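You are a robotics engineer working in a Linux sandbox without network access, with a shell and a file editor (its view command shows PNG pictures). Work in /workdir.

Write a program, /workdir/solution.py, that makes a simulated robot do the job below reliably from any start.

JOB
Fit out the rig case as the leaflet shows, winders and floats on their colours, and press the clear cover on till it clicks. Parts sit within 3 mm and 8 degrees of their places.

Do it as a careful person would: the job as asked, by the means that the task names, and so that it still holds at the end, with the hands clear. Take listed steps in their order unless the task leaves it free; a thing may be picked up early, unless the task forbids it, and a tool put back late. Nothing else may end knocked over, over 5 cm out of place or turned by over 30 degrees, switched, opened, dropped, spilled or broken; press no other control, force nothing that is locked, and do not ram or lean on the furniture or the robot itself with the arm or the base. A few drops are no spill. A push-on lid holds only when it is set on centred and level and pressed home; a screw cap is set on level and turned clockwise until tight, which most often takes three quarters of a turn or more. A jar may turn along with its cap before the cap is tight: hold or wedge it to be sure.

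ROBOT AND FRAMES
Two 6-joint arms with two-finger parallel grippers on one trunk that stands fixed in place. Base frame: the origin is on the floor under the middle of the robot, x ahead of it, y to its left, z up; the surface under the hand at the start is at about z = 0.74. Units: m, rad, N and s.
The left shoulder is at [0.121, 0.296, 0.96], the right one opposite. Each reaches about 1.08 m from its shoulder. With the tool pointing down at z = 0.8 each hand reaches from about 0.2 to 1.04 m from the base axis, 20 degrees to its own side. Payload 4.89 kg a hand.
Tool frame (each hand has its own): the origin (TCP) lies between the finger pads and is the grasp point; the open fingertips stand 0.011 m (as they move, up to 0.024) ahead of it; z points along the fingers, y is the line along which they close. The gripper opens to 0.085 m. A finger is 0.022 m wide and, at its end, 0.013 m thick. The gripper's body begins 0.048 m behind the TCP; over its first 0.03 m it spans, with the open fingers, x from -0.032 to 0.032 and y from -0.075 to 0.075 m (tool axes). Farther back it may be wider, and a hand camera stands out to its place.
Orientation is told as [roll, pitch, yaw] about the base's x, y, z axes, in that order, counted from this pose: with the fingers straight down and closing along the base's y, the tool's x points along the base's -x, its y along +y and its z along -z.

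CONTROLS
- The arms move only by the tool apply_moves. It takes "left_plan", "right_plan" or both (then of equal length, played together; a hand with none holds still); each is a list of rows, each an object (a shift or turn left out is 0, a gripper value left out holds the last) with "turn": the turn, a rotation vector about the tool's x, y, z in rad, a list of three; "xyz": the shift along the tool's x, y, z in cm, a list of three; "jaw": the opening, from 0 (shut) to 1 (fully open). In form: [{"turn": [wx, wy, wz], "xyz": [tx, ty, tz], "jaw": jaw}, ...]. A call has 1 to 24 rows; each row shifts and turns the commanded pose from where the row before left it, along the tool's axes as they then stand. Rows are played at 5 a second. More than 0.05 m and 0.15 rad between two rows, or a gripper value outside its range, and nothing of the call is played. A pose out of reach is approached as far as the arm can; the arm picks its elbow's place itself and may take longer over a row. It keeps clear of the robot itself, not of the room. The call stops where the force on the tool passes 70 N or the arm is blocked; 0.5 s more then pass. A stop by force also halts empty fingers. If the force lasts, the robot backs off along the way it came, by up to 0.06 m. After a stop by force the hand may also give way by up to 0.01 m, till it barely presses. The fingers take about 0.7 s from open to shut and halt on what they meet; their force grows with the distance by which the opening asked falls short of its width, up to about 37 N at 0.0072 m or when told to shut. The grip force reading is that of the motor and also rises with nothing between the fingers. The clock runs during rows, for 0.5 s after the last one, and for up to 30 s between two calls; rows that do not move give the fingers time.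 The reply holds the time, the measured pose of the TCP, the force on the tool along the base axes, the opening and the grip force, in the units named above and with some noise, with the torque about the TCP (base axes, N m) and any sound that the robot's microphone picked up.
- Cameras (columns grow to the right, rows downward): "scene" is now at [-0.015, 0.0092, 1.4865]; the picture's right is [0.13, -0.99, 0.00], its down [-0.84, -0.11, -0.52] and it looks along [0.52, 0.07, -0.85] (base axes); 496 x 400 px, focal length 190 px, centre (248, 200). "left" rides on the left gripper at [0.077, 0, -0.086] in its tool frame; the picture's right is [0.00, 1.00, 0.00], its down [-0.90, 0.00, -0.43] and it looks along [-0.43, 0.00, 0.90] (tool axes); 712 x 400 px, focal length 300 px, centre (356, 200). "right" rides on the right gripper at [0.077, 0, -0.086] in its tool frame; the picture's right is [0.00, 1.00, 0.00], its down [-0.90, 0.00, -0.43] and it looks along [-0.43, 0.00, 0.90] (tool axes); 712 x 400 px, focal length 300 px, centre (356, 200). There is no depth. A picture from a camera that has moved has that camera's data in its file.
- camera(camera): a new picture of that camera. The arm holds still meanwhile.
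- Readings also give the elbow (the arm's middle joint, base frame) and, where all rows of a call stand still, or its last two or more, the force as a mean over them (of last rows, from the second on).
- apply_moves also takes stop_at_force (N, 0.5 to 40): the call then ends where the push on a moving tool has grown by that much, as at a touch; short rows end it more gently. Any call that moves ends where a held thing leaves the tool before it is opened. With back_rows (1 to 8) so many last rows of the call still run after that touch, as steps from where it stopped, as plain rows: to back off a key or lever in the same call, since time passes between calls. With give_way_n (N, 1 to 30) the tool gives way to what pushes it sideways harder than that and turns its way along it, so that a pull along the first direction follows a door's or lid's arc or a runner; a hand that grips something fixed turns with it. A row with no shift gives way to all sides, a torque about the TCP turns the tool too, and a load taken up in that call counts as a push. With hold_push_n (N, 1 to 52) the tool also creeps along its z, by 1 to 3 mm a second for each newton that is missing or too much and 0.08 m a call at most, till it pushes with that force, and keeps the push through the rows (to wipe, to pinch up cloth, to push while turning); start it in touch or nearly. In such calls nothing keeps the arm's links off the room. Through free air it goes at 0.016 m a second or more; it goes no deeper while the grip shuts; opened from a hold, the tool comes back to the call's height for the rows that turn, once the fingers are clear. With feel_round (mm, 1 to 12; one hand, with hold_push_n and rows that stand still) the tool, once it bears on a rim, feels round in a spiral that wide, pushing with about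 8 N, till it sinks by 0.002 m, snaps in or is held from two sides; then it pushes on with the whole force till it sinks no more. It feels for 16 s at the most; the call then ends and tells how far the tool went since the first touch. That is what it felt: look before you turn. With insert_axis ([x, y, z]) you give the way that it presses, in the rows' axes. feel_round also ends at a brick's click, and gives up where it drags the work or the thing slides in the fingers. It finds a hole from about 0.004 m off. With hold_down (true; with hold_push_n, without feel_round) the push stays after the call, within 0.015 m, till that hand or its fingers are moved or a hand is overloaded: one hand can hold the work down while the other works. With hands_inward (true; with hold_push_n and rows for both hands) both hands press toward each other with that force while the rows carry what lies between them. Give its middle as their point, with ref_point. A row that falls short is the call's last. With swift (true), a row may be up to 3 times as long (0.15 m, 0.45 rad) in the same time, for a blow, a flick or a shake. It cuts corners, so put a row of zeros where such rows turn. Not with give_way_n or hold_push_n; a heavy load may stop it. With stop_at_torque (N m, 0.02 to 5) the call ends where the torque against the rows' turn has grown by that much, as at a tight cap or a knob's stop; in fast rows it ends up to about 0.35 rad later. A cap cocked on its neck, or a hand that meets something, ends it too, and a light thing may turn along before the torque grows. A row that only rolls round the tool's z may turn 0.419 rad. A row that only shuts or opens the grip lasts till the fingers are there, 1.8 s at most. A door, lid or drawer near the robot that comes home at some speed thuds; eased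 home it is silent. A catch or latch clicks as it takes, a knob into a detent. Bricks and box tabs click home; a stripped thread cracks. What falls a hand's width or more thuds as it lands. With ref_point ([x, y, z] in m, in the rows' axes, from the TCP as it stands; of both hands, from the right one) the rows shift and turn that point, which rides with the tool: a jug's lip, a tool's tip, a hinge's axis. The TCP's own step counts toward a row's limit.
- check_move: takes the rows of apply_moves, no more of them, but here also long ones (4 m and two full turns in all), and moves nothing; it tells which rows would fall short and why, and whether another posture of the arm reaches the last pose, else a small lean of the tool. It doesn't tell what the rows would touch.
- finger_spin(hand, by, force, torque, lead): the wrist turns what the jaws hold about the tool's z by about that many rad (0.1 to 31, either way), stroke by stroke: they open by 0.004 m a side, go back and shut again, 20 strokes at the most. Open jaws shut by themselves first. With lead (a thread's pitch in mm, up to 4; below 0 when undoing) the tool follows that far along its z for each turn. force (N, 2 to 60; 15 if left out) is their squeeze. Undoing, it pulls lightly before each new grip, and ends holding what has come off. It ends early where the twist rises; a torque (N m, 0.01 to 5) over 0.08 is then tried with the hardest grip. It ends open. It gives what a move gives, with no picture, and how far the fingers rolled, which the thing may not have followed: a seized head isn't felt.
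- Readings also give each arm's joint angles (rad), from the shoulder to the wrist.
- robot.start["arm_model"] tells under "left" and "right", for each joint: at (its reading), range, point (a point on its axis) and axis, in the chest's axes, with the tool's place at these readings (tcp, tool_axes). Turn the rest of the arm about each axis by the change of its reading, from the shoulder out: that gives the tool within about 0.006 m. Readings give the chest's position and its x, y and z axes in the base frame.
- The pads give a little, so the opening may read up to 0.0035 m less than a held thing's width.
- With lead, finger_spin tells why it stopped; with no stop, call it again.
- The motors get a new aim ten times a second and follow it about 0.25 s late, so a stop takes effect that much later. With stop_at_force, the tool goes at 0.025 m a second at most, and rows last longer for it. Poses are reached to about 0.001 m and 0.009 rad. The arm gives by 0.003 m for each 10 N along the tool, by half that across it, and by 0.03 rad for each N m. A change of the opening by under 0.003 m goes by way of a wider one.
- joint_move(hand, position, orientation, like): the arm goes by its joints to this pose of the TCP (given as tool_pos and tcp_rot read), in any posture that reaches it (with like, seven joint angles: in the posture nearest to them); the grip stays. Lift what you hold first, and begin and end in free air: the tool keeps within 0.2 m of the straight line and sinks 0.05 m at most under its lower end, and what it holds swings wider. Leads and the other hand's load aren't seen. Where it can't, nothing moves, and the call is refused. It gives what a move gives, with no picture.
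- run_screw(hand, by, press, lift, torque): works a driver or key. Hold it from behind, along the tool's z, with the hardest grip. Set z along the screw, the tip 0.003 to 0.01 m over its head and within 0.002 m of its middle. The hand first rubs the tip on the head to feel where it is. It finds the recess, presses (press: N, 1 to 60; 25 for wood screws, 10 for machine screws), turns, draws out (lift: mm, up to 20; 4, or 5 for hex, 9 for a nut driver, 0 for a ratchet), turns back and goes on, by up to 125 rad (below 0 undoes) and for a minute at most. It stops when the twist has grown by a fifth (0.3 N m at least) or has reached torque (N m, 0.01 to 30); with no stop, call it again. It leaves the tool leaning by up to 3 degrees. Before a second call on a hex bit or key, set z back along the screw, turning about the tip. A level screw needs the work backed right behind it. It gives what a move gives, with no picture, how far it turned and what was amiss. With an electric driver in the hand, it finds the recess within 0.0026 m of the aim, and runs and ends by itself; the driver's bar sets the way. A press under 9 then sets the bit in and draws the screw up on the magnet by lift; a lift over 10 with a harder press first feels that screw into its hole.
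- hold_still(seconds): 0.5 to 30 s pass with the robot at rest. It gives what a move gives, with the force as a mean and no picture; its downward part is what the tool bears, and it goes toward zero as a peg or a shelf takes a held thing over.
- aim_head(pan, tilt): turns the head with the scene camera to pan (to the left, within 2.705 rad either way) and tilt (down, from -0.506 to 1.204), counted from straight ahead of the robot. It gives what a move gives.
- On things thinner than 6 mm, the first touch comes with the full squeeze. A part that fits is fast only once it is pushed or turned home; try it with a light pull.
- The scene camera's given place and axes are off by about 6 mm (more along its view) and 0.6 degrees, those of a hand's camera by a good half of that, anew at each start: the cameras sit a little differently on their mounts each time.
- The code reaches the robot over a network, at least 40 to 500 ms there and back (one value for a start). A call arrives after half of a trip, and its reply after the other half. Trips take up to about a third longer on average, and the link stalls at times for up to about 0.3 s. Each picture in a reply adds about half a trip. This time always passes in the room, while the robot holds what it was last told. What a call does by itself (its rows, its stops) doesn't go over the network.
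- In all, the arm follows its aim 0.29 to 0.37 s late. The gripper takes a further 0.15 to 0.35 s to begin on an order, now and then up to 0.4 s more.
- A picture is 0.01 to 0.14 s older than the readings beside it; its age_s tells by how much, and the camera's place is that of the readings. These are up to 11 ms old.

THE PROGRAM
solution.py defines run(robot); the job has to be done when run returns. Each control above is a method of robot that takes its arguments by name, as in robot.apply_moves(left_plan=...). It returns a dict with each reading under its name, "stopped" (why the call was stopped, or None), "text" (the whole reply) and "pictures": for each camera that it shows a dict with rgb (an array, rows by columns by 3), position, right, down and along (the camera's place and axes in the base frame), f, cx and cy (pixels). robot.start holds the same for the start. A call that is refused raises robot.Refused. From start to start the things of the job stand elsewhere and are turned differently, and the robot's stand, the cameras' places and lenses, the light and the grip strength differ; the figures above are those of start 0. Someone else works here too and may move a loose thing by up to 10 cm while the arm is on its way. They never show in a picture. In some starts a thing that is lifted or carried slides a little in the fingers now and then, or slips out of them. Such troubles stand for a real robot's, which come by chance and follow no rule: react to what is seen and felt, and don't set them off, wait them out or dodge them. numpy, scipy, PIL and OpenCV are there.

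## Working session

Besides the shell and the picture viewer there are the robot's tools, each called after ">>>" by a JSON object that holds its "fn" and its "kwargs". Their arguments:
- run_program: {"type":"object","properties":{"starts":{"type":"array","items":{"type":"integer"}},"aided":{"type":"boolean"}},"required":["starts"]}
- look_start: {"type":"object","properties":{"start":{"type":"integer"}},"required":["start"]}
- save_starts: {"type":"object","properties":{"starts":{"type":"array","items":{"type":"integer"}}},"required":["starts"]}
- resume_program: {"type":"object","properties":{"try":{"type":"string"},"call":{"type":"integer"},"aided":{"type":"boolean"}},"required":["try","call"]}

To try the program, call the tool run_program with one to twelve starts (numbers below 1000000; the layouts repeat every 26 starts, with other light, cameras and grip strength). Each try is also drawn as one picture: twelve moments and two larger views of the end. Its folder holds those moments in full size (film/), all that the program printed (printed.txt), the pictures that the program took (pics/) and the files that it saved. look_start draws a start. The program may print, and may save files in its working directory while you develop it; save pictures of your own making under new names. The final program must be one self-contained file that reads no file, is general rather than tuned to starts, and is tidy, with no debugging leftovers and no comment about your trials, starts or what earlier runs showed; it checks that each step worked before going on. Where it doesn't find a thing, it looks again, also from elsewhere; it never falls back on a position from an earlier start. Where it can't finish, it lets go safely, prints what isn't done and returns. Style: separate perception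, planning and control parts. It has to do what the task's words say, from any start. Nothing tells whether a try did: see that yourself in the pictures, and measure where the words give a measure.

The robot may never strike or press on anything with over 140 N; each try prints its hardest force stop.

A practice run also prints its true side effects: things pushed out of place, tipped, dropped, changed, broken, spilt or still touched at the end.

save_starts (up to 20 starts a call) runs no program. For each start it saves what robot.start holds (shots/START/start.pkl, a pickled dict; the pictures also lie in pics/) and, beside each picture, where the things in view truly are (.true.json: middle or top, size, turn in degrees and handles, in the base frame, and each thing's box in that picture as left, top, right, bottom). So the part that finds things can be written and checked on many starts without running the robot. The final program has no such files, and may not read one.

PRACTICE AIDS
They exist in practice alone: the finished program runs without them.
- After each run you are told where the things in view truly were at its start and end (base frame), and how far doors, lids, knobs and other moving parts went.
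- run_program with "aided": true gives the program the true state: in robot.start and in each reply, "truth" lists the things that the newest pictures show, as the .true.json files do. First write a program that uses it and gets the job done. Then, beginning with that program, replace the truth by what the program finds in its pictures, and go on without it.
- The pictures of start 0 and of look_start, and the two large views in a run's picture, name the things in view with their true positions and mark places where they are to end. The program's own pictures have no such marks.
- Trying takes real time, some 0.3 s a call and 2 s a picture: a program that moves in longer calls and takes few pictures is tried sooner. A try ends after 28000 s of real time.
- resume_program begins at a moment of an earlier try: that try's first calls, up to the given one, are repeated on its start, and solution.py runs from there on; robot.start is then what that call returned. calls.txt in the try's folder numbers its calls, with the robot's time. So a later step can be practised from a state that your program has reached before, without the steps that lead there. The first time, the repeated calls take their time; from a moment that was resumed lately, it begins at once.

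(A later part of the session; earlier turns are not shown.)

```bash
cd /workdir && cat src/e2_grasps.py
```

```text
# ---------------------------------------------------------------- planning: grips and transfers

PAD = 11 * MM
STEEPEST = np.radians(58)
CHANGE_OF_HANDS = 2.0
MEETING_PLACES = [(x, y, TABLE + 0.16) for x in (0.42, 0.5) for y in (0.0, -0.12, 0.12)]


class Grip:
    """A way to hold a thing: the tool's pose in the thing's frame, and the width between the pads.

    Made from the middle of the fingertips, the way the fingers point and the line they close on.
    With feel, the fingertips go up to that much deeper, down to what the thing lies on."""

    def __init__(self, tips, along, closing, width, cost=0.0, feel=0.0):
        along = unit(along)
        self.tool = Pose(np.subtract(tips, fingertip_lead(width) * along),
                         np.column_stack([np.cross(closing, along), closing, along]))
        self.width, self.cost, self.feel = width, cost, feel


def slanted_grips(shape):
    """Grips across a round thing that also serve where its axis is level."""
    radius, half = shape.size[0] / 2, shape.size[2] / 2
    for degrees, cost in ((45, 2.0), (38, 2.5), (52, 2.5), (33, 3.0), (57, 3.0),
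                          (90, 3.0), (75, 3.5), (105, 3.5), (120, 4.0)):
        sine, cosine = np.sin(np.radians(degrees)), np.cos(np.radians(degrees))
        for low, extra in ((2 * MM, 0.0), (4.5 * MM, 2.0)):
            across = min(radius - low - PAD * abs(cosine), max(PAD * cosine, 6 * MM))
            height = -2 * MM if shape.kind == "float" else low - half + PAD * sine
            if degrees >= 75:
                height = {"float": 4 * MM, "sinker": -5 * MM}.get(shape.kind, 0.0) - 6 * MM * cosine
            for side in (1, -1):
                yield Grip([across, 0, height], [sine, 0, -cosine], [0, side, 0], 2 * radius, cost + extra)


@functools.cache
def rough_grips(shape):
    """Further grips across or along a round thing, good enough to lay it elsewhere."""
    width, length = shape.size[::2]
    widest = {"float": [5 * MM], "sinker": [4 * MM - length / 2, length / 2 - 16 * MM]}.get(shape.kind, [0.0])
    grips = []
    for depth, aside, side in itertools.product((8, 5, 2.5), (0, 4, -4, 8, -8), (1, -1)):
        cost = 3 + 12 / depth + abs(aside) / 3
        grips.append(Grip([depth * MM, aside * MM, 0], [1, 0, 0], side * UP, length, cost + 1.5))
        for slant, height in itertools.product(np.radians(np.arange(30, 181, 15)), widest):
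            tips = height * UP + turn([0, -slant, 0]) @ [aside * MM, 0, -depth * MM]
            grips.append(Grip(tips, [np.sin(slant), 0, -np.cos(slant)], [0, side, 0], width, cost))
    return sorted(grips, key=lambda grip: grip.cost)


def top_grips(name):
    """Grips from above on a standing thing; on a round one they may lean a little."""
    shape = SHAPES[name]
    top, width = shape.size[2] / 2, 15.7 * MM if name == "cover" else shape.size[1]
    heights = {"divider": [top - 18 * MM, top - 12 * MM], "cover": [top - 14 * MM], "tub": [4 * MM, 7 * MM],
               "sinker": [top - 23 * MM, top - 20 * MM], "float": [-3 * MM, 0]}[shape.kind]
    shifts = {"long divider": (0, 20, -20, 40, -40, 70, -70), "short divider": (0, 10, -10, 18, -18)}.get(name, (0,))
    leans = (0, 0.15, -0.15) if name == "cover" else (0, 0.2, -0.2, 0.4, -0.4)
    for (rank, height), shift, lean in itertools.product(enumerate(heights), shifts, leans):
        yield Grip([(shift + 8 * lean) * MM, 0, height + 2 * MM * abs(lean)], [np.sin(lean), 0, -np.cos(lean)],
                   [0, 1, 0], width, 1.5 * rank + abs(shift) / 15 + 2 * abs(lean))


def edge_grips(shape, pose):
    """Grips on the edges of a divider that lies at this pose: from straight above, or square to its face."""
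    length, thickness, height = shape.size / MM
    sections = [(block(0, thickness, -height / 2, height / 2, shift), pose.R[:, 0], abs(shift) / 50)
                for shift in (0, 12, -12, 24, -24, 50, -50, 75, -75, 100, -100) if abs(shift) < length / 2]
    if shape.size[0] < FULL_OPENING:
        sections += [(block(length, thickness, shift - 8, shift + 8), pose.axis, abs(shift) / 10) for shift in (0, 12, -12)]
    for (corners, edge, cost), side, clear in itertools.product(sections, (1, -1), (1.2, 2.7)):
        points, edge = pose.outward(corners), unit(edge * [1, 1, 0])
        level = np.cross(UP, edge)
        sloping = unit(np.cross(pose.R[:, 1] * np.sign(pose.R[2, 1]), edge))
        closings = [level, sloping] if angle_between(level, sloping) > 0.03 else [level]
        for closing, lean in itertools.product(closings, (0, 0.25, -0.25, 0.45, -0.45, 0.7, -0.7)):
            up, middle = np.cross(edge, closing), points.mean(0)
            tips = middle + (((points - middle) @ up).min() + clear * MM) * up
            tips += PAD * np.sign(lean) * (np.cos(lean) * edge + np.sin(lean) * up)
            along = np.sin(lean) * edge - np.cos(lean) * up
            yield Grip(pose.inward(tips), along @ pose.R, side * closing @ pose.R, np.ptp(points @ closing),
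                       cost + clear + 10 * abs(lean), feel=6 * MM)


@functools.cache
def grips_of(name):
    shape = SHAPES[name]
    grips = list(slanted_grips(shape)) if shape.round else []
    if shape.kind == "winder":
        grips += [Grip([-height * MM, 0, 0], [1, 0, 0], UP, shape.size[2], cost)
                  for height, cost in ((5, 0), (10, 1.5), (14, 3))]
    else:
        grips += top_grips(name)
    return sorted(grips, key=lambda grip: grip.cost)


def likenesses(shape):
    """The turns that leave a thing looking the same."""
    count = 24 if shape.round else 2
    turns = list(yawed(np.arange(count) * 2 * np.pi / count))
    if shape.kind in ("winder", "divider"):
        turns += [axes @ turn([np.pi, 0, 0]) for axes in turns]
    return [Pose(R=axes) for axes in turns]


def plumbed(shape, pose):
    """The same pose of a round thing, with its x pointing as far down as it can."""
    if not shape.round or abs(pose.axis[2]) > 0.995:
        return pose
    across = unit(np.cross(UP, pose.axis))
    return Pose(pose.p, np.column_stack([np.cross(across, pose.axis), across, pose.axis]))


def hands_clear(tool, width, other, other_width):
    """Whether two hands at these poses, opened round things of these widths, stay clear of each other."""
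    points = other.inward(tool.outward(hand_surface(round(width / MM) + 18)))[:, None]
    boxes = np.vstack([finger_boxes(other_width + 18 * MM), HAND_BODY])
    return not ((points > boxes[:, 0] - 3 * MM) & (points < boxes[:, 1] + 3 * MM)).all(2).any()


def meeting_axes(giving, taking, side):
    """How to turn a thing so that two tools' axes, given in its frame, lean alike, the second from this side."""
    down, across = unit(giving + taking), unit(giving - taking)
    return np.column_stack([-UP, [0, side, 0], [side, 0, 0]]) @ np.array([down, across, np.cross(down, across)])


class Stance:
    """Where the tool stands to take or leave a thing, and how far the fingers open there."""

    def __init__(self, thing, tool, opening, joints, cost):
        self.thing, self.tool, self.opening, self.joints, self.cost = thing, tool, opening, joints, cost


class Transfer:
    """One hand's way of taking a thing and leaving it elsewhere, or else back at home.

    Where it is left to the other hand, that hand's transfer follows."""

    def __init__(self, hand, grip, take, leave, home=None, follows=None):
        self.hand, self.grip, self.take, self.leave = hand, grip, take, leave
        self.home, self.follows = home or take, follows
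        self.cost = grip.cost + take.cost + leave.cost + 0.1 * abs(take.joints[5] - leave.joints[5])


class Planner:
    """Plans how the hands can move one thing among all the others."""

    TAKE_GAPS, LEAVE_GAPS = (9, 6, 4, 2.5), (4, 2.5, 1.5)

    def __init__(self, arms, scene, name, without=()):
        self.arms, self.scene, self.name, self.shape = arms, scene, name, SHAPES[name]
        self.terrain = Terrain(obstacles(scene, [name, *without]))
        self.refused = []

    def doubt(self, hand, tool):
        """The cost of being like poses that the robot has found out of reach."""
        alike = [other for name, other in self.refused if name == hand
                 and np.linalg.norm(other.p - tool.p) < 0.02 and angle_between(other.axis, tool.axis) < 0.15]
        return sum(np.inf if angle_between(other.R[:, 0], tool.R[:, 0]) < 0.4 else 2.0 for other in alike)

    def stances(self, hand, grip, poses, gaps):
        """The free and reachable stances for this grip with the thing like any of these poses, best first."""
        things = [plumbed(self.shape, pose) @ likeness for pose in poses for likeness in likenesses(self.shape)]
        return self.stances_at(hand, grip, things, gaps)

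    def stances_at(self, hand, grip, things, gaps):
        arm, terrain, width = self.arms[hand], self.terrain, round(grip.width / MM)
        pairs = [(thing, thing @ grip.tool) for thing in things]
        pairs = [(thing, tool) for thing, tool in pairs if -tool.axis[2] > np.cos(STEEPEST)
                 and abs(tool.R[2, 1]) < 0.8 and terrain.room(tool.outward(hand_surface(width)))]
        if not pairs:
            return []
        joints, room = arm.inverse([tool for _, tool in pairs] + [tool.shifted(0.09 * UP) for _, tool in pairs])
        joints, slack = joints[:len(pairs)], np.minimum(*np.split(room, 2))
        found = []
        for (thing, tool), q, free, clear in zip(pairs, joints, slack, terrain.clears_wrist(arm.forward(joints)[2])):
            if free < 0.04 or not clear:
                continue
            rooms = [(terrain.room(tool.outward(hand_surface(round(width + 2 * gap)))), gap) for gap in gaps]
            cost, gap = min((4 / margin + 6 / gap if margin else np.inf, gap) for margin, gap in rooms)
            cost += 3 * angle_between(tool.axis, -UP) + 10 * max(0, 0.3 - free) + 0.15 * abs(q[5]) + self.doubt(hand, tool)
            if np.isfinite(cost):
                found.append(Stance(thing, tool, min(grip.width + 2 * gap * MM, FULL_OPENING), q, cost))
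        return sorted(found, key=lambda stance: stance.cost)

    def transfer(self, start, goals, grips=None):
        """The best way to bring the thing from one pose to any of the goals, or None."""
        best, least = None, np.inf
        for grip in grips or grips_of(self.name):
            for rank, hand in enumerate(self.arms):
                if grip.cost + CHANGE_OF_HANDS * rank + 3.5 > least:
                    break
                takes = self.stances(hand, grip, [start], self.TAKE_GAPS)
                leaves = self.stances(hand, grip, goals, self.LEAVE_GAPS) if takes else []
                for take, leave in itertools.product(takes[:8], leaves[:8]):
                    transfer = Transfer(hand, grip, take, leave)
                    if transfer.cost + CHANGE_OF_HANDS * rank < least:
                        best, least = transfer, transfer.cost + CHANGE_OF_HANDS * rank
        return best

    def grips_at(self, pose):
        lies = self.shape.kind == "divider" and abs(pose.R[2, 1]) > 0.7
        return grips_of(self.name) + (list(edge_grips(self.shape, pose)) if lies else [])

    def handover(self, start, seat):
        """A way for one hand to take a divider and pass it to the other, which brings it to the seat; or None."""
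        def options(pose, gaps):
            return [(grip.cost + stance.cost, hand, grip, stance) for hand in self.arms for grip in self.grips_at(pose)
                    for stance in self.stances(hand, grip, [pose], gaps)[:1]]

        pairs = itertools.product(options(start, self.TAKE_GAPS), options(seat, self.LEAVE_GAPS))
        for (_, giver, first, take), (_, taker, second, leave) in sorted(pairs, key=lambda pair: pair[0][0] + pair[1][0]):
            for likeness in likenesses(self.shape) if giver != taker else []:
                taking = likeness @ second.tool
                if not (0.7 < angle_between(first.tool.axis, taking.axis) < 1.7
                        and hands_clear(first.tool, first.width, taking, second.width)):
                    continue
                axes = meeting_axes(first.tool.axis, taking.axis, np.sign(self.arms[taker].foot[1]))
                meetings = [Pose(place, axes) for place in MEETING_PLACES
                            if self.terrain.room(Pose(place, axes).outward(self.shape.points))]
                for give in self.stances_at(giver, first, meetings, (6,)):
                    for receive in self.stances_at(taker, second, [give.thing @ likeness], (9,)):
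                        homes = self.stances(taker, second, [self.scene.board @ Pose(HOLDERS[self.name])], self.LEAVE_GAPS)
                        return Transfer(giver, first, take, give,
                                        follows=Transfer(taker, second, receive, leave, (homes + [leave])[0]))
        return None

    def free_spots(self, near):
        """Points on the flat of the board or table with room all round, the handiest first."""
        scene = self.scene
        known = [scene.board.outward(BOARD.points), scene.case.outward(CASE_BLOCK)] + scene.bodies()
        if scene.leaflet is not None:
            known.append(scene.leaflet.outward(block(LEAFLET_WIDTH / MM, 0, 0, 0)))
        hull = cv2.convexHull(np.vstack(known)[:, :2].astype(np.float32))
        grid = floor_grid(hull.min((0, 1)), hull.max((0, 1)), 0, 0.01).reshape(-1, 3)
        grid = grid[[cv2.pointPolygonTest(hull, (float(x), float(y)), True) > 0.03 for x, y, _ in grid]]
        grid = grid[[not scene.in_case(point) for point in grid]]
        grid[:, 2] = self.terrain.level(self.terrain.heights, grid)
        radii = np.arange(3, 60, 3) * MM
        rings = self.terrain.level(self.terrain.heights, grid[:, None, None] + np.multiply.outer(radii, circle(72)))
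        steps = rings - grid[:, None, None, 2]
        blocked = (steps > MM).any(2) | ((steps < -MM).any(2) & (radii < self.shape.size[0] / 2 + 8 * MM))
        room = np.where(blocked.any(1), radii[blocked.argmax(1)], radii[-1])
        cost = np.linalg.norm((grid - near)[:, :2], axis=1) - 8 * room
        usable = (grid[:, 2] < BOARD_TOP + MM) & (room > self.shape.size[0] / 2 + 10 * MM)
        spots = []
        for spot in grid[usable][np.argsort(cost[usable])]:
            if all(np.linalg.norm(spot - other) > 0.05 for other in spots):
                spots.append(spot)
        return spots

    def standing_at(self, spot):
        axes = upright(self.shape)
        yaws = np.arange(8) * np.pi / 8 if self.shape.kind == "winder" else [0.0]
        return [Pose(spot + self.shape.depth(axes) * UP, yawed(yaw) @ axes) for yaw in yaws]

    def lying_at(self, spot):
        """Poses on this spot in which the thing lies so that it can be stood up there."""
        attitudes = [np.eye(3)] if self.shape.kind == "winder" else lying(6, 2 * np.pi)
        poses = [Pose(spot + self.shape.depth(axes) * UP, axes) for axes in attitudes]
        return [pose for pose in poses if self.transfer(pose, self.standing_at(spot))]

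    def free_grips(self, start, grips):
        """Those of the grips by which a hand can take the thing from this pose."""
        return (grip for grip in grips if any(self.stances(hand, grip, [start], self.TAKE_GAPS) for hand in self.arms))

    def can_take(self, start):
        rough = rough_grips(self.shape) if self.shape.round else []
        return any(self.free_grips(start, self.grips_at(start) + rough))

    def stopover(self, start, seat, shunned=None):
        """A way to stand the thing, or else to lay it, on a free spot on the way to its seat; or None."""
        spots = [spot for spot in self.free_spots((start.p + seat.p) / 2)[:12]
                 if (shunned is None or np.linalg.norm(spot - shunned) > 0.1)
                 and self.transfer(self.standing_at(spot)[0], [seat])]
        for grips in (grips_of(self.name), rough_grips(self.shape)):
            grips = list(itertools.islice(self.free_grips(start, grips), 40))
            for poses_at in (self.standing_at, self.lying_at) if grips else ():
                ways = filter(None, (self.transfer(start, poses_at(spot), grips) for spot in spots))
                found = [(way.cost + 0.5 * rank, way) for rank, way in enumerate(itertools.islice(ways, 3))]
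                if found:
                    return min(found, key=lambda pair: pair[0])[1]
        return None
```

```bash
cd /workdir && cat src/c4_scene.py
```

```text
# ---------------------------------------------------------------- perception: the scene

WORK_AREA = np.array([[0.14, -0.6], [0.95, 0.6]])
FOUND = {"winder": 0.55, "tub": 0.53, "float": 0.41, "sinker": 0.43, "divider": 0.4, "cover": 0.35}


SEEN = {"winder": 0.4, "tub": 0.35, "float": 0.3, "sinker": 0.2, "divider": 0.3, "cover": 0.4}
GOOD = {"winder": 0.7, "tub": 0.65, "float": 0.6, "sinker": 0.55}


def attitudes(shape, tilts, spacing):
    """Axes of a round thing, tilted by each of these degrees and to all sides, about this far (rad) apart."""
    found = []
    for tilt in np.radians([tilt for tilt in tilts if tilt <= 90 or shape.kind != "winder"]):
        span = np.pi if shape.kind == "winder" and tilt > 1.5 else 2 * np.pi
        found += lying(max(1, round(span * np.sin(tilt) / spacing)), span, tilt)
    return found


def lying(count, span, tilt=np.pi / 2):
    return [yawed(yaw) @ turn([0, tilt, 0]) for yaw in np.arange(count) * span / count]


def find_board(views):
    """The board that has the long divider in its holder."""
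    sights = [(view, view.clear) for view in views]
    fits = []
    for rough in spot_oblongs(views, ("wood",), *WORK_AREA, BOARD_TOP, BOARD.size[:2], 0.03, 0.005):
        _, pose = fit_shape(sights, BOARD, Pose([*rough.p[:2], TABLE], rough.R), RESTING, (12,) + FAR)
        for board in (pose, pose @ Pose(R=yawed(np.pi))):
            held = [sweep(sights, SHAPES[name], [board @ Pose(place)], shift_grid(0.01))[0][0]
                    for name, place in HOLDERS.items()]
            fits.append((np.mean(held), board))
    score, board = best_of(fits)
    return board if score > 0.2 else None


def find_leaflet(views, board):
    """The middle of the foot of the leaflet that leans behind the board, x running along it."""
    step = 4 * MM
    cells = floor_grid((-0.3, 0.14), (0.65, 0.55), 0, step)
    grid = board.outward(cells)
    white = sum(view.at(view.paint("white") * view.clear, grid) for view in views)
    table = sum(view.at(view.paint("table") * view.clear, grid) for view in views)
    paper = cv2.morphologyEx((white > table + 0.3).astype(np.float32), cv2.MORPH_CLOSE, np.ones((5, 5)))
    bare = (table > white + 0.3).astype(np.float32)
    half = int(LEAFLET_WIDTH / 2 / step) + 12
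    own = floor_grid([-half] * 2, [half + 1] * 2, 0, 1) * step
    fits = []
    for yaw in np.radians(np.arange(-20, 21, 1)):
        x, y, _ = np.moveaxis(own @ yawed(yaw), -1, 0)
        sheet = (np.abs(x) < LEAFLET_WIDTH / 2) & (y > 0) & (y < 0.03)
        border = (np.abs(x) < LEAFLET_WIDTH / 2 + 0.03) & (np.abs(y) < 0.03) & ~sheet
        template = (sheet / sheet.sum() - border / border.sum()).astype(np.float32)
        scores = cv2.filter2D(paper - bare, -1, template, borderType=cv2.BORDER_CONSTANT)
        _, score, _, (column, row) = cv2.minMaxLoc(scores)
        fits.append((score, board @ Pose(cells[row, column], yawed(yaw))))
    score, leaflet = best_of(fits)
    return leaflet if score > 0.5 else None


class Scene:
    """What is known of the table: the case, the board, the leaflet and the loose things."""

    def __init__(self):
        self.case = self.board = self.leaflet = None
        self.poses, self.seats, self.seated, self.felt = {}, {}, set(), set()
        self.doubted = []

    def move_case(self, case):
        """Give the case a new pose, and with it the things that sit in it."""
        self.case = case
        self.poses.update({name: case @ self.seats[name] for name in self.seated})

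    def relabel(self, name, other, pose):
        """What was taken for one thing is the other; so the first may be where the other was thought to be."""
        self.poses.pop(name, None)
        if other in self.poses and np.linalg.norm(self.poses[other].p - pose.p) > 0.015:
            self.poses[name] = self.poses[other]
        self.poses[other] = pose

    def doubt(self, name):
        """The grey walls of the case can pass for a sinker: set such a sighting aside. True if it was one."""
        suspect = name in SINKERS and name in self.poses and self.in_case(self.poses[name].p)
        if suspect:
            self.doubted.append(self.poses[name].p)
        return suspect

    def bodies(self, without=()):
        """The convex pieces of the known things."""
        return [pose.outward(points) for name, pose in self.poses.items() if name not in without
                for points, _ in SHAPES[name].pieces]

    def sights(self, views, point, without=()):
        """The nearest views that show this point, each with a mask of what doesn't hide it."""
        showing = [view for view in views if view.at(view.clear, point + 0.015 * circle(8)).mean() > 0.3]
        bodies = [body for body in self.bodies(without) if np.linalg.norm(body.mean(0) - point) < 0.15]
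        sights = []
        for view in sorted(showing, key=lambda view: np.linalg.norm(view.pose.p - point))[:4]:
            eye = view.pose.p
            nearer = [body for body in bodies
                      if np.linalg.norm(body - eye, axis=1).min() < np.linalg.norm(point - eye)]
            sights.append((view, view.clear * (1 - view.covered(nearer, 1))))
        return sights

    def off_board(self, points):
        """How far points lie outside of the board's edge, seen from above."""
        return (np.abs(self.board.inward(points))[..., :2] - BOARD.size[:2] / 2).max(-1)

    def supports(self, point):
        """Heights of the surfaces that a thing near this point may rest on."""
        beyond = self.off_board(point)
        return ([TABLE] * bool(beyond > -0.015 and not self.in_case(point, -0.015))
                + [TABLE + CASE_FLOOR * MM] * self.in_case(point, 0.015) + [BOARD_TOP] * bool(beyond < 0.015))

    def plausible(self, shape, pose):
        """Whether a thing at this pose neither sinks into the table, board or case nor floats over them."""
        points = pose.outward(shape.points)
        beyond = self.off_board(points)
        if (points[:, 2] < np.where(beyond < -3 * MM, BOARD_TOP, TABLE) - 4 * MM).any():
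            return False
        if self.in_case(pose.p, 0.012):
            core = np.vstack([pose.p + share * (points - pose.p) for share in (0.25, 0.5, 0.75)])
            return not (shape.round and in_walls(self.case.inward(core)))
        return self.off_board(pose.p) < 2 * MM or points[:, 2].min() < TABLE + 5 * MM

    def taken(self, point, without=()):
        """Whether this point lies within a known thing or the leaflet, or where a sighting was in doubt."""
        if any(np.linalg.norm(point - other) < 0.01 for other in self.doubted):
            return True
        if self.leaflet is not None:
            x, y, _ = self.leaflet.inward(point)
            if abs(x) < LEAFLET_WIDTH / 2 + 0.01 and y > 0:
                return True
        return any((np.abs(pose.inward(point)) < SHAPES[name].size / 2 + MM).all()
                   for name, pose in self.poses.items() if name not in without)

    def on_table(self, views, point):
        """Whether the point is in the case or has table or board round it."""
        ring = np.array([*point[:2], TABLE]) + 0.035 * circle(24)
        return self.in_case(point) or presence(views, ("table", "wood"), ring).mean() > 0.25

    def in_case(self, point, margin=0.0):
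        return bool((np.abs(self.case.inward(point)[:2]) < np.array(RIM[:2]) * MM + margin).all())

    def fit_round(self, name, sights, point, closely=False):
        """The best fit of a round part near this point: standing, lying or leaning."""
        shape = SHAPES[name]

        def swept(attitudes, heights, shifts):
            guesses = [Pose([*point[:2], height + shape.depth(axes)], axes) for axes in attitudes for height in heights]
            return [fit for fit in ranked(sweep(sights, shape, guesses, shifts)) if self.plausible(shape, fit[1])]

        def best_fit(starts, stiffness, reaches):
            fits = [fit_shape(sights, shape, pose, stiffness, reaches) for _, pose in starts]
            return best_of(rate(sights, shape, fit) for fit in fits if self.plausible(shape, fit[1]))

        starts = swept(attitudes(shape, (0, 90), 0.4), self.supports(point), shift_grid(0.028 if closely else 0.018))[:4]
        if best_of(starts)[0] < 0.12:
            return 0.0, None
        if closely:
            point = starts[0][1].p
            starts = swept(attitudes(shape, (0, 90), 0.13), self.supports(point), shift_grid(0.012))[:4]
        resting = best_fit(starts, RESTING, NEAR)
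        if resting[0] < GOOD[shape.kind] and (closely or shape.kind in ("winder", "tub")):
            tilts = range(15, 180, 15) if closely else (25, 55)
            lifts = np.arange(0, 0.05 if self.in_case(point, 0.012) else 0.02, 0.002)
            starts += swept(attitudes(shape, tilts, 0.27 if closely else 0.6), self.supports(point)[:1],
                            shift_grid(0.015, lifts))[:5]
        free = best_fit(starts, LOOSE, FAR[2:] + (1.2,))
        doubt = {"winder": 0.0, "tub": 0.02}.get(shape.kind, 0.05)
        return free if free[0] > resting[0] + doubt else resting

    def search_round(self, views, name, low, high, without):
        """Fits of a round part within the bounds."""
        shape = SHAPES[name]
        radius = {"winder": 0.016, "tub": 0.018, "float": 0.011, "sinker": 0.008}[shape.kind]
        height = TABLE + {"tub": 0.038, "float": 0.034}.get(shape.kind, 0.022)
        points = [point for point in patches(views, ("dull",) if shape.kind == "sinker" else shape.pieces[0][1][:1], low, high, height, radius, 40)
                  if not self.in_case(point, -0.003) and not self.taken(point, without) and self.on_table(views, point)]
        sighted = [(self.sights(views, point, without), point) for point in points[:9 if radius < 0.015 else 3]]
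        return [self.fit_round(name, sights, point) for sights, point in sighted if sights]

    def search_case(self, views, name):
        """Fits of a round part that has fallen into the case."""
        points = self.case.outward(floor_grid((-0.096, -0.048), (0.1, 0.05), 0.022, 0.048).reshape(-1, 3))
        sighted = [(self.sights(views, point, [name]), point) for point in points]
        fits = [self.fit_round(name, sights, point, closely=True) for sights, point in sighted if sights]
        return [(score, pose, name) for score, pose in fits if pose is not None and not self.taken(pose.p, [name])]

    def search_upright(self, views, name, low, high):
        """Fits of a divider or the cover within the bounds."""
        shape = SHAPES[name]
        corners, paints = shape.pieces[0]
        fits = []
        for height in ([TABLE, TABLE + 0.02] if shape.kind == "cover" else [BOARD_TOP]):
            top = height + shape.size[2]
            for rough in spot_oblongs(views, paints[:1], low, high, top, np.ptp(corners, axis=0)[:2], 0.012, 0.002):
                guess = rough.shifted(-shape.size[2] / 2 * UP)
                score, pose = self.refit(name, views, guess, LENGTHWISE, LOOSE)
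                fits += [self.refit(name, views, guess), (score - 0.08, pose)]
        return fits

    def search_fallen(self, views, name, low, high):
        """Fits of a divider that lies or leans within the bounds."""
        shape, fits = SHAPES[name], []
        angles = np.arange(-2, 3) * 0.011 / shape.reach
        for rough in spot_oblongs(views, ("white",), low, high, TABLE + 0.02, (shape.size[0], 0.03), 0.012, 0.003):
            sights = self.sights(views, rough.p, [name])
            if not sights or self.taken(rough.p, [name]):
                continue

            def fitted(attitudes, heights, lifts, stiffness, count):
                guesses = [Pose([*rough.p[:2], height + shape.depth(axes)], axes) for axes in attitudes for height in heights]
                starts = [fit for fit in ranked(sweep(sights, shape, guesses, shift_grid(0.02, lifts)))
                          if self.plausible(shape, fit[1])]
                return best_of(fit_shape(sights, shape, pose, stiffness, LENGTHWISE) for _, pose in starts[:count])

            rolled = lambda yaw, pitch, roll: yawed(rough.yaw + yaw) @ turn([0, pitch, 0]) @ turn([roll, 0, 0])
            flat = fitted([rolled(yaw, 0, np.pi / 2) for yaw in angles], (TABLE, BOARD_TOP), (0.0,), RESTING, 3)
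            leaning = itertools.starmap(rolled, itertools.product(angles[1:-1], angles, np.arange(12) * np.pi / 12))
            score, pose = fitted(leaning, (TABLE,), np.arange(0, 0.04, 0.003), LOOSE, 5)
            fits += [flat, (score - 0.06, pose)]
        return fits

    def search(self, views, names, low, high):
        """Fits (score, pose, name) of these things within the bounds."""
        def fits_of(name):
            if SHAPES[name].round:
                return self.search_round(views, name, low, high, names)
            fits = self.search_upright(views, name, low, high)
            return fits if name == "cover" else fits + self.search_fallen(views, name, low, high)

        return [(score, pose, name) for name in names if views for score, pose in fits_of(name) if pose is not None]

    def sights_of(self, name, views, pose):
        return self.sights(views, pose.outward(SHAPES[name].pieces[0][0].mean(0)), [name])

    def refit(self, name, views, guess, reaches=FAR[1:], stiffness=None, floor=0.0):
        """The fit of a thing near its guessed pose."""
        shape, sights = SHAPES[name], self.sights_of(name, views, guess)
        if stiffness is None:
            stiffness = {"winder": LOOSE, "tub": LOOSE, "divider": LEVEL}.get(shape.kind, RESTING)
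        fit = fit_shape(sights, shape, guess, stiffness, reaches, floor=floor)
        return rate(sights, shape, fit) if shape.round and sights else fit

    def fit_closely(self, name, views, guess):
        """The best fit of a thing that close views show near this pose."""
        sights = self.sights_of(name, views, guess)
        if not sights:
            return 0.0, None
        fits = [self.refit(name, views, guess)]
        if SHAPES[name].round:
            fits.append(self.fit_round(name, sights, guess.p, closely=True))
        elif name == "cover" or fits[0][0] < 0.75 or abs(guess.axis[2]) < 0.99:
            fits += [fit[:2] for fit in self.search(views, [name], *around(guess.p, 0.03))]
        return best_of(fit for fit in fits if fit[1] is not None and not self.taken(fit[1].p, [name]))

    def seat(self, name):
        return self.case @ self.seats[name]

    def at_seat(self, name, pose):
        """Whether a thing at this pose sits in its place."""
        seat, shape = self.seat(name), SHAPES[name]
        offset, lean = pose.p - seat.p, angle_between(pose.axis, seat.axis)
        if shape.kind in ("winder", "divider"):
            lean = min(lean, np.pi - lean)
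        return bool(np.hypot(*offset[:2]) < 2.8 * MM and abs(offset[2]) < 3.5 * MM and lean < np.radians(8))

    def shows_seated(self, name, views):
        """Whether the views show the thing in its place."""
        score, pose = self.refit(name, views, self.seat(name), NEAR, RESTING, floor=TABLE + RIM[2] * MM)
        note("seated?", name, score, pose)  #DBG
        return score > SEEN[SHAPES[name].kind] and self.at_seat(name, pose)

    def refresh(self, views, point, without):
        """Refine the poses of the loose things near a point."""
        for name, guess in self.poses.items():
            if name != without and name not in self.seated and np.linalg.norm(guess.p - point) < 0.1:
                score, pose = self.refit(name, views, guess)
                if score > 0.6:
                    self.poses[name] = pose

    def track_board(self, views):
        """Update the pose of the board, which is loose, and of the things on it."""
        bodies = self.bodies() + [self.case.outward(CASE_BLOCK)]
        sights = [(view, view.clear * (1 - view.covered(bodies, 2))) for view in views]
        score, board = fit_shape(sights, BOARD, self.board, RESTING, (14,) + FAR)
        if score > 0.6 and np.abs(board.outward(BOARD.points) - self.board.outward(BOARD.points)).max() > 3 * MM:
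            print("   board moved", (board.p - self.board.p) * 1000)  #DBG
            motion = board @ self.board.inverse()
            self.poses.update({name: motion @ pose for name, pose in self.poses.items() if self.off_board(pose.p) < 0})
            self.board = board

    def assign(self, names, fits):
        """Give each of these things its best fit that no better one claims; the rest are unknown."""
        for name in names:
            self.poses.pop(name, None)
        for score, pose, name in ranked(fits):
            if name not in self.poses and score > FOUND[SHAPES[name].kind] and not self.taken(pose.p):
                self.poses[name] = pose
```

```bash
cd /workdir && cat src/f_hand.py src/d_kinematics.py
```

```text
# ---------------------------------------------------------------- control: one hand

TRAVEL_HEIGHT = TABLE + 0.092
MOST_ROWS = 24


class Setback(Exception):
    """A step didn't work out; the job looks again and goes on from what it finds.

    It may name the hand and the tool pose that didn't serve."""

    def __init__(self, why, hand=None, tool=None):
        super().__init__(why)
        self.hand, self.tool = hand, tool


class Shortfall(Setback):
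    """The arm didn't get as far as it was told to."""


class Obstruction(Setback):
    """The fingers met something that wasn't known to be there."""


class NoClick(Setback):
    """The cover was pressed on and didn't snap."""


def rows_through(start, poses):
    """The rows that lead the tool from the start through these poses."""
    steps = [a.inverse() @ b for a, b in zip([start] + poses, poses)]
    return [{"xyz": (100 * step.p).tolist(), "turn": turn_vector(step.R).tolist()} for step in steps]


def straight(start, shift, step):
    count = max(1, int(np.ceil(np.linalg.norm(shift) / step)))
    return [start.shifted(shift * (k + 1) / count) for k in range(count)]


class Aim:
    """The pose that the robot is told to hold. The arm misses it a little, so it is estimated (Kalman)."""

    def __init__(self, tool):
        self.pose, self.spread = tool, np.diag([1 * MM] * 3 + [0.003] * 3) ** 2

    def move(self, pose):
        """Rows are relative, so an error in the turn carries over into the place."""
        carry = np.eye(6)
        carry[:3, 3:] = np.cross(pose.p - self.pose.p, np.eye(3))
        self.pose = pose
        self.spread = carry @ self.spread @ carry.T + np.diag([0.05 * MM] * 3 + [1e-4] * 3) ** 2

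    def halt(self, tool, way):
        """A touch ended a straight move along this way where the tool now is."""
        self.move(self.pose.shifted(way * np.dot(tool.p - self.pose.p, way)))
        self.spread[:3, :3] += np.outer(way, way) * MM ** 2

    def observe(self, tool, scatter):
        miss = self.pose.step_to(tool)
        if np.linalg.norm(miss[:3]) > 6 * MM or np.linalg.norm(miss[3:]) > 0.03:
            self.spread = self.spread + np.diag([5 * MM] * 3 + [0.02] * 3) ** 2
        gain = self.spread @ np.linalg.inv(self.spread + np.diag([scatter] * 3 + [0.0025] * 3) ** 2)
        self.pose = self.pose.nudged(gain @ miss)
        self.spread = self.spread - gain @ self.spread


class Hand:
    """An arm with its gripper and camera. The hands share one dict of the latest readings."""

    def __init__(self, robot, name, readings):
        self.robot, self.name, self.readings = robot, name, readings
        chest = Pose(readings["chest position"], np.array(readings["chest axes"]).T)
        self.arm = Kinematics(readings["arm_model"][name], chest)
        self.camera = Camera(readings["pictures"][name], self.tool)
        self.side = 1 if name == "left" else -1
        self.aim = Aim(self.tool)
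        self.load, self.load_width = np.zeros((0, 3)), 0.0
        self.sounds = []
        self.parked = False

    def read(self, what):
        return np.array(self.readings[f"{self.name}_{what}"])

    @property
    def tool(self):
        return Pose(self.read("tool_pos"), Rotation.from_euler("xyz", self.read("tcp_rot")).as_matrix() @ TOOL_DOWN)

    @property
    def opening(self):
        return float(self.read("gripper_width"))

    @property
    def holding(self):
        return self.opening > 0.6 * self.load_width > 0

    def look(self):
        return View(self.robot.camera(camera=self.name)["pictures"][self.name], self.camera, self.tool, self.opening)

    def play(self, rows, **options):
        """Play the rows; returns why the robot stopped short, if it did."""
        self.parked = False
        for first in range(0, len(rows), MOST_ROWS):
            reply = self.robot.apply_moves(**{f"{self.name}_plan": rows[first:first + MOST_ROWS]}, **options)
            self.readings.update(reply)
            self.sounds.append(str(reply.get("heard")))
            if reply["stopped"] or "out of reach" in reply["text"]:
                return reply["stopped"] or "out of reach"
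        return None

    def move(self, poses, rest, **options):
        """Lead the tool through the poses; False if a touch that was asked for ended that."""
        start = self.aim.pose
        stopped = self.play(rows_through(start, poses) + [{}] * rest, **options)
        if not stopped:
            self.aim.move(poses[-1])
            self.aim.observe(self.tool, 0.6 * MM + 0.025 * np.linalg.norm(poses[-1].p - ([start] + poses)[-2].p))
        elif "as much as was asked" in stopped:
            self.aim.halt(self.tool, unit(poses[-1].p - start.p))
        else:
            self.aim = Aim(self.tool)
        if self.load_width and (not self.holding or "left the tool" in (stopped or "")):
            raise Setback("it slipped out of the fingers")
        if stopped == "out of reach":
            raise Shortfall(f"the {self.name} arm fell short of its way")
        if stopped and "as much as was asked" not in stopped:
            raise Setback(f"the {self.name} hand was stopped on its way")
        return not stopped

    def shift(self, step):
        """Make a short move through free air: a shift and a turn."""
        count = int(max(np.linalg.norm(step[:3]) / 0.008, np.linalg.norm(step[3:]) / 0.05)) + 1
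        self.move([self.aim.pose.nudged(step * (k + 1) / count) for k in range(count)], 1)

    def line_up(self, goal, tolerance=0.4 * MM):
        """Bring the tool exactly over the goal, going by its readings."""
        for _ in range(3):
            miss = self.tool.step_to(goal) * [1, 1, 0, 1, 1, 1]
            if np.linalg.norm(miss[:3]) < tolerance and abs(miss[5]) < 8 * tolerance and np.linalg.norm(miss[3:]) < 0.015:
                return
            self.shift(miss)

    def lower(self, height, force, step):
        """Go straight down to this height, ever slower; False if a touch ended that."""
        poses, drop = [self.aim.pose], self.aim.pose.p[2] - height
        while drop > 0.1 * MM:
            row = min(drop, np.clip((drop - 0.015) / 4, step, 5 * MM))
            poses.append(poses[-1].shifted(-row * UP))
            drop -= row
        return len(poses) == 1 or self.move(poses[1:], 0, stop_at_force=force)

    def descend(self, goal, force, step):
        """Go over the goal and down to it; False if a touch ended that."""
        miss = self.aim.pose.step_to(goal) * [1, 1, 0, 1, 1, 1]
        if np.linalg.norm(miss[:3]) > 0.5 * MM or np.linalg.norm(miss[3:]) > 0.005:
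            self.shift(miss)
        return self.lower(goal.p[2], force, step)

    def lift(self, height):
        self.shift(np.r_[height * UP, 0, 0, 0])

    def back_off(self, opening):
        """Open the fingers and draw them back the way they point."""
        self.load, self.load_width = np.zeros((0, 3)), 0.0
        self.set_opening(opening)
        self.move(straight(self.aim.pose, -0.07 * self.tool.axis, 0.012), 0)

    def set_opening(self, opening):
        self.play([{"jaw": float(np.clip(opening / FULL_OPENING, 0, 1))}, {}])

    def let_go(self, opening):
        self.load, self.load_width = np.zeros((0, 3)), 0.0
        self.set_opening(opening)
        self.rise()

    def raised(self, pose):
        """The pose, lifted if need be till hand and load pass over everything."""
        lowest = pose.outward(np.vstack([hand_corners(0.02), self.load]))[:, 2].min()
        return pose.shifted(max(0.0, TRAVEL_HEIGHT - lowest) * UP)

    def rise(self):
        shift = self.raised(self.aim.pose).p - self.aim.pose.p
        if shift[2] > 3 * MM:
            self.move(straight(self.aim.pose, shift, 0.012), 0)

    def route(self, waypoints):
        """Poses at travel height from where the hand is over each of the waypoints; gently with a load."""
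        poses, joints = [self.raised(self.aim.pose)], self.read("joint angles")[self.arm.live]
        for waypoint in map(self.raised, waypoints):
            poses += map(self.raised, self.arm.path(poses[-1], joints, waypoint, 0.028 if self.load_width else 0.045))
            joints = self.arm.inverse([waypoint])[0][0]
        return poses

    def in_reach(self, poses):
        """Whether the robot itself finds these poses within reach, in this order."""
        picked = np.unique(np.linspace(0, len(poses) - 1, MOST_ROWS).round().astype(int))
        rows = rows_through(self.aim.pose, [poses[k] for k in picked])
        try:
            return "every row is in reach" in self.robot.check_move(**{f"{self.name}_plan": rows})["text"]
        except self.robot.Refused:
            return False

    def ways_to(self, goal):
        """Checked routes to over the goal: straight, or else bent away from the robot."""
        if self.arm.inverse([self.raised(goal)])[1][0] < 0.03:
            return
        middle = (self.tool.p + goal.p) / 2
        detour = Pose([max(middle[0], 0.42), middle[1], max(middle[2], 0.9)], TOOL_DOWN)
        outward = self.tool.shifted([0.1, 0, 0])
        for waypoints in ([goal], [detour, goal], [outward, detour, goal]):
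            poses = self.route(waypoints)
            yield poses[1:] if self.in_reach(poses + [goal.shifted([-2 * MM, 0, -3 * MM])]) else None

    def can_reach(self, goal):
        return any(self.ways_to(goal))

    def travel(self, goal):
        """Go up and across to over the goal; False if there is no way."""
        for tried in range(3):
            try:
                self.rise()
                poses = next(filter(None, itertools.islice(self.ways_to(goal), tried, None)), None)
                if poses is not None:
                    self.move(poses, 2)
                return poses is not None
            except Shortfall:
                pass
        return False

    def park(self):
        if not self.parked:
            self.parked = self.travel(Pose([0.4, 0.38 * self.side, 1.4], TOOL_DOWN))


# ---------------------------------------------------------------- planning: the arm

STAND_EDGE = np.array([0.14, 0.78])


def gap_to(points, start, end):
    """Least distance of each row of points from a segment, or from that row's own segment."""
    start, along = np.atleast_2d(start)[:, None], np.atleast_2d(end - start)[:, None]
    share = (((points - start) * along).sum(2) / (along ** 2).sum(2)).clip(0, 1)
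    return np.linalg.norm(points - start - share[..., None] * along, axis=2).min(1)


class Kinematics:
    """Forward and inverse kinematics of one arm, in the posture it starts in."""

    def __init__(self, model, chest):
        ranges = np.array(model["range"])
        self.live = np.flatnonzero(ranges[:, 1] > ranges[:, 0])
        self.low, self.high = ranges[self.live].T
        self.home = np.array(model["at"])[self.live]
        self.points = chest.outward(np.array(model["point"])[self.live])
        self.axes = unit(np.array(model["axis"])[self.live] @ chest.R.T)
        self.tcp = chest.outward(model["tcp"])
        self.tool_axes = chest.R @ np.array(model["tool_axes"]).T
        self.foot = self.points[0]

    def forward(self, q):
        """Tool places and axes, joint points and joint axes for rows of joint angles."""
        R = np.broadcast_to(np.eye(3), (len(q), 3, 3))
        t = np.zeros((len(q), 3))
        points, axes = [], []
        for j in range(6):
            points.append(R @ self.points[j] + t)
            axes.append(R @ self.axes[j])
            R = R @ turn(np.outer(q[:, j] - self.home[j], self.axes[j]))
            t = points[-1] - R @ self.points[j]
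        return R @ self.tcp + t, R @ self.tool_axes, np.stack(points, 1), np.stack(axes, 1)

    def inverse(self, poses):
        """Joint angles for the poses, and how far (rad) each stays inside the arm's limits."""
        places = np.array([pose.p for pose in poses])
        frames = np.array([pose.R for pose in poses])
        bearing = lambda p: np.arctan2(p[..., 1] - self.foot[1], p[..., 0] - self.foot[0])
        q = np.tile(self.home, (len(poses), 1))
        q[:, 0] += self.axes[0, 2] * wrap(bearing(places) - bearing(self.tcp))
        _, R, _, axes = self.forward(q)
        rest = turn_vector(frames @ R.transpose(0, 2, 1))
        q[:, 5] += (rest * axes[:, 5]).sum(1)
        for _ in range(20):
            p, R, points, axes = self.forward(q)
            error = np.hstack([places - p, 0.3 * turn_vector(frames @ R.transpose(0, 2, 1))])
            miss = np.linalg.norm(error, axis=1)
            if miss.max() < 1e-4:
                break
            J = np.concatenate([np.cross(axes, p[:, None] - points), 0.3 * axes], 2)
            step = np.linalg.solve(J @ J.transpose(0, 2, 1) + 1e-4 * np.eye(6),
                                   J @ error[..., None])[..., 0]
            q += step / np.maximum(1, np.abs(step).max(1, keepdims=True) / 0.5)
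        q[:, 5] = wrap(q[:, 5])
        room = np.minimum(q - self.low, self.high - q).min(1)
        room = np.minimum.reduce([room, (q[:, 2] - 0.45) / 2, q[:, 4] - 0.3, np.pi - 0.3 - q[:, 4],
                                  8 * (self.body_gap(points, p, R[..., 1]) + 0.008)])
        return q, np.where(miss < 1e-3, room, -1.0)

    def body_gap(self, joints, tcp, closing):
        """How far wrist and hand keep from the upper arm, the shoulders and the stand under them."""
        wrist = np.stack([joints[:, 4], (joints[:, 4] + joints[:, 5]) / 2, joints[:, 5]], 1)
        hand = np.stack([tcp + share * (joints[:, 5] - tcp) for share in (0.2, 0.45, 0.7)], 1)
        fingers = np.stack([tcp + 0.035 * closing, tcp - 0.035 * closing], 1)
        both, across = np.concatenate([wrist, hand], 1), self.foot * [1, -1, 1]
        off_stand = lambda points: np.linalg.norm(np.maximum(points[..., ::2] - STAND_EDGE, 0), axis=2).min(1)
        return np.minimum.reduce([
            gap_to(wrist, joints[:, 1], joints[:, 2] + joints[:, 1] - joints[:, 0]) - 0.146,
            gap_to(both, across, across * [0.7, 0.68, 1]) - 0.182,
            gap_to(hand, self.foot - 0.16 * UP, self.foot) - 0.17,
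            off_stand(fingers) - 0.035, off_stand(both) - 0.045])

    def path(self, start, q_start, goal, step):
        """Poses along a straight line to the goal, turning the way the wrist can."""
        q_goal = self.inverse([goal])[0][0]
        tilts = [swing(-UP, pose.axis) for pose in (start, goal)]
        yaws = [Pose(R=turn(-tilt) @ pose.R @ TOOL_DOWN.T).yaw
                for tilt, pose in zip(tilts, (start, goal))]
        change = q_goal - q_start
        by_joints = change[0] * self.axes[0, 2] + change[5] * self.axes[5, 2]
        spin = by_joints + wrap(yaws[1] - yaws[0] - by_joints)
        angle = np.hypot(spin, np.linalg.norm(tilts[1] - tilts[0]))
        count = int(max(1, np.ceil(np.linalg.norm(goal.p - start.p) / step), np.ceil(angle / 0.125)))
        return [Pose(start.p + s * (goal.p - start.p),
                     turn(tilts[0] + s * (tilts[1] - tilts[0])) @ yawed(yaws[0] + s * spin) @ TOOL_DOWN)
                for s in np.arange(1, count + 1) / count]
```

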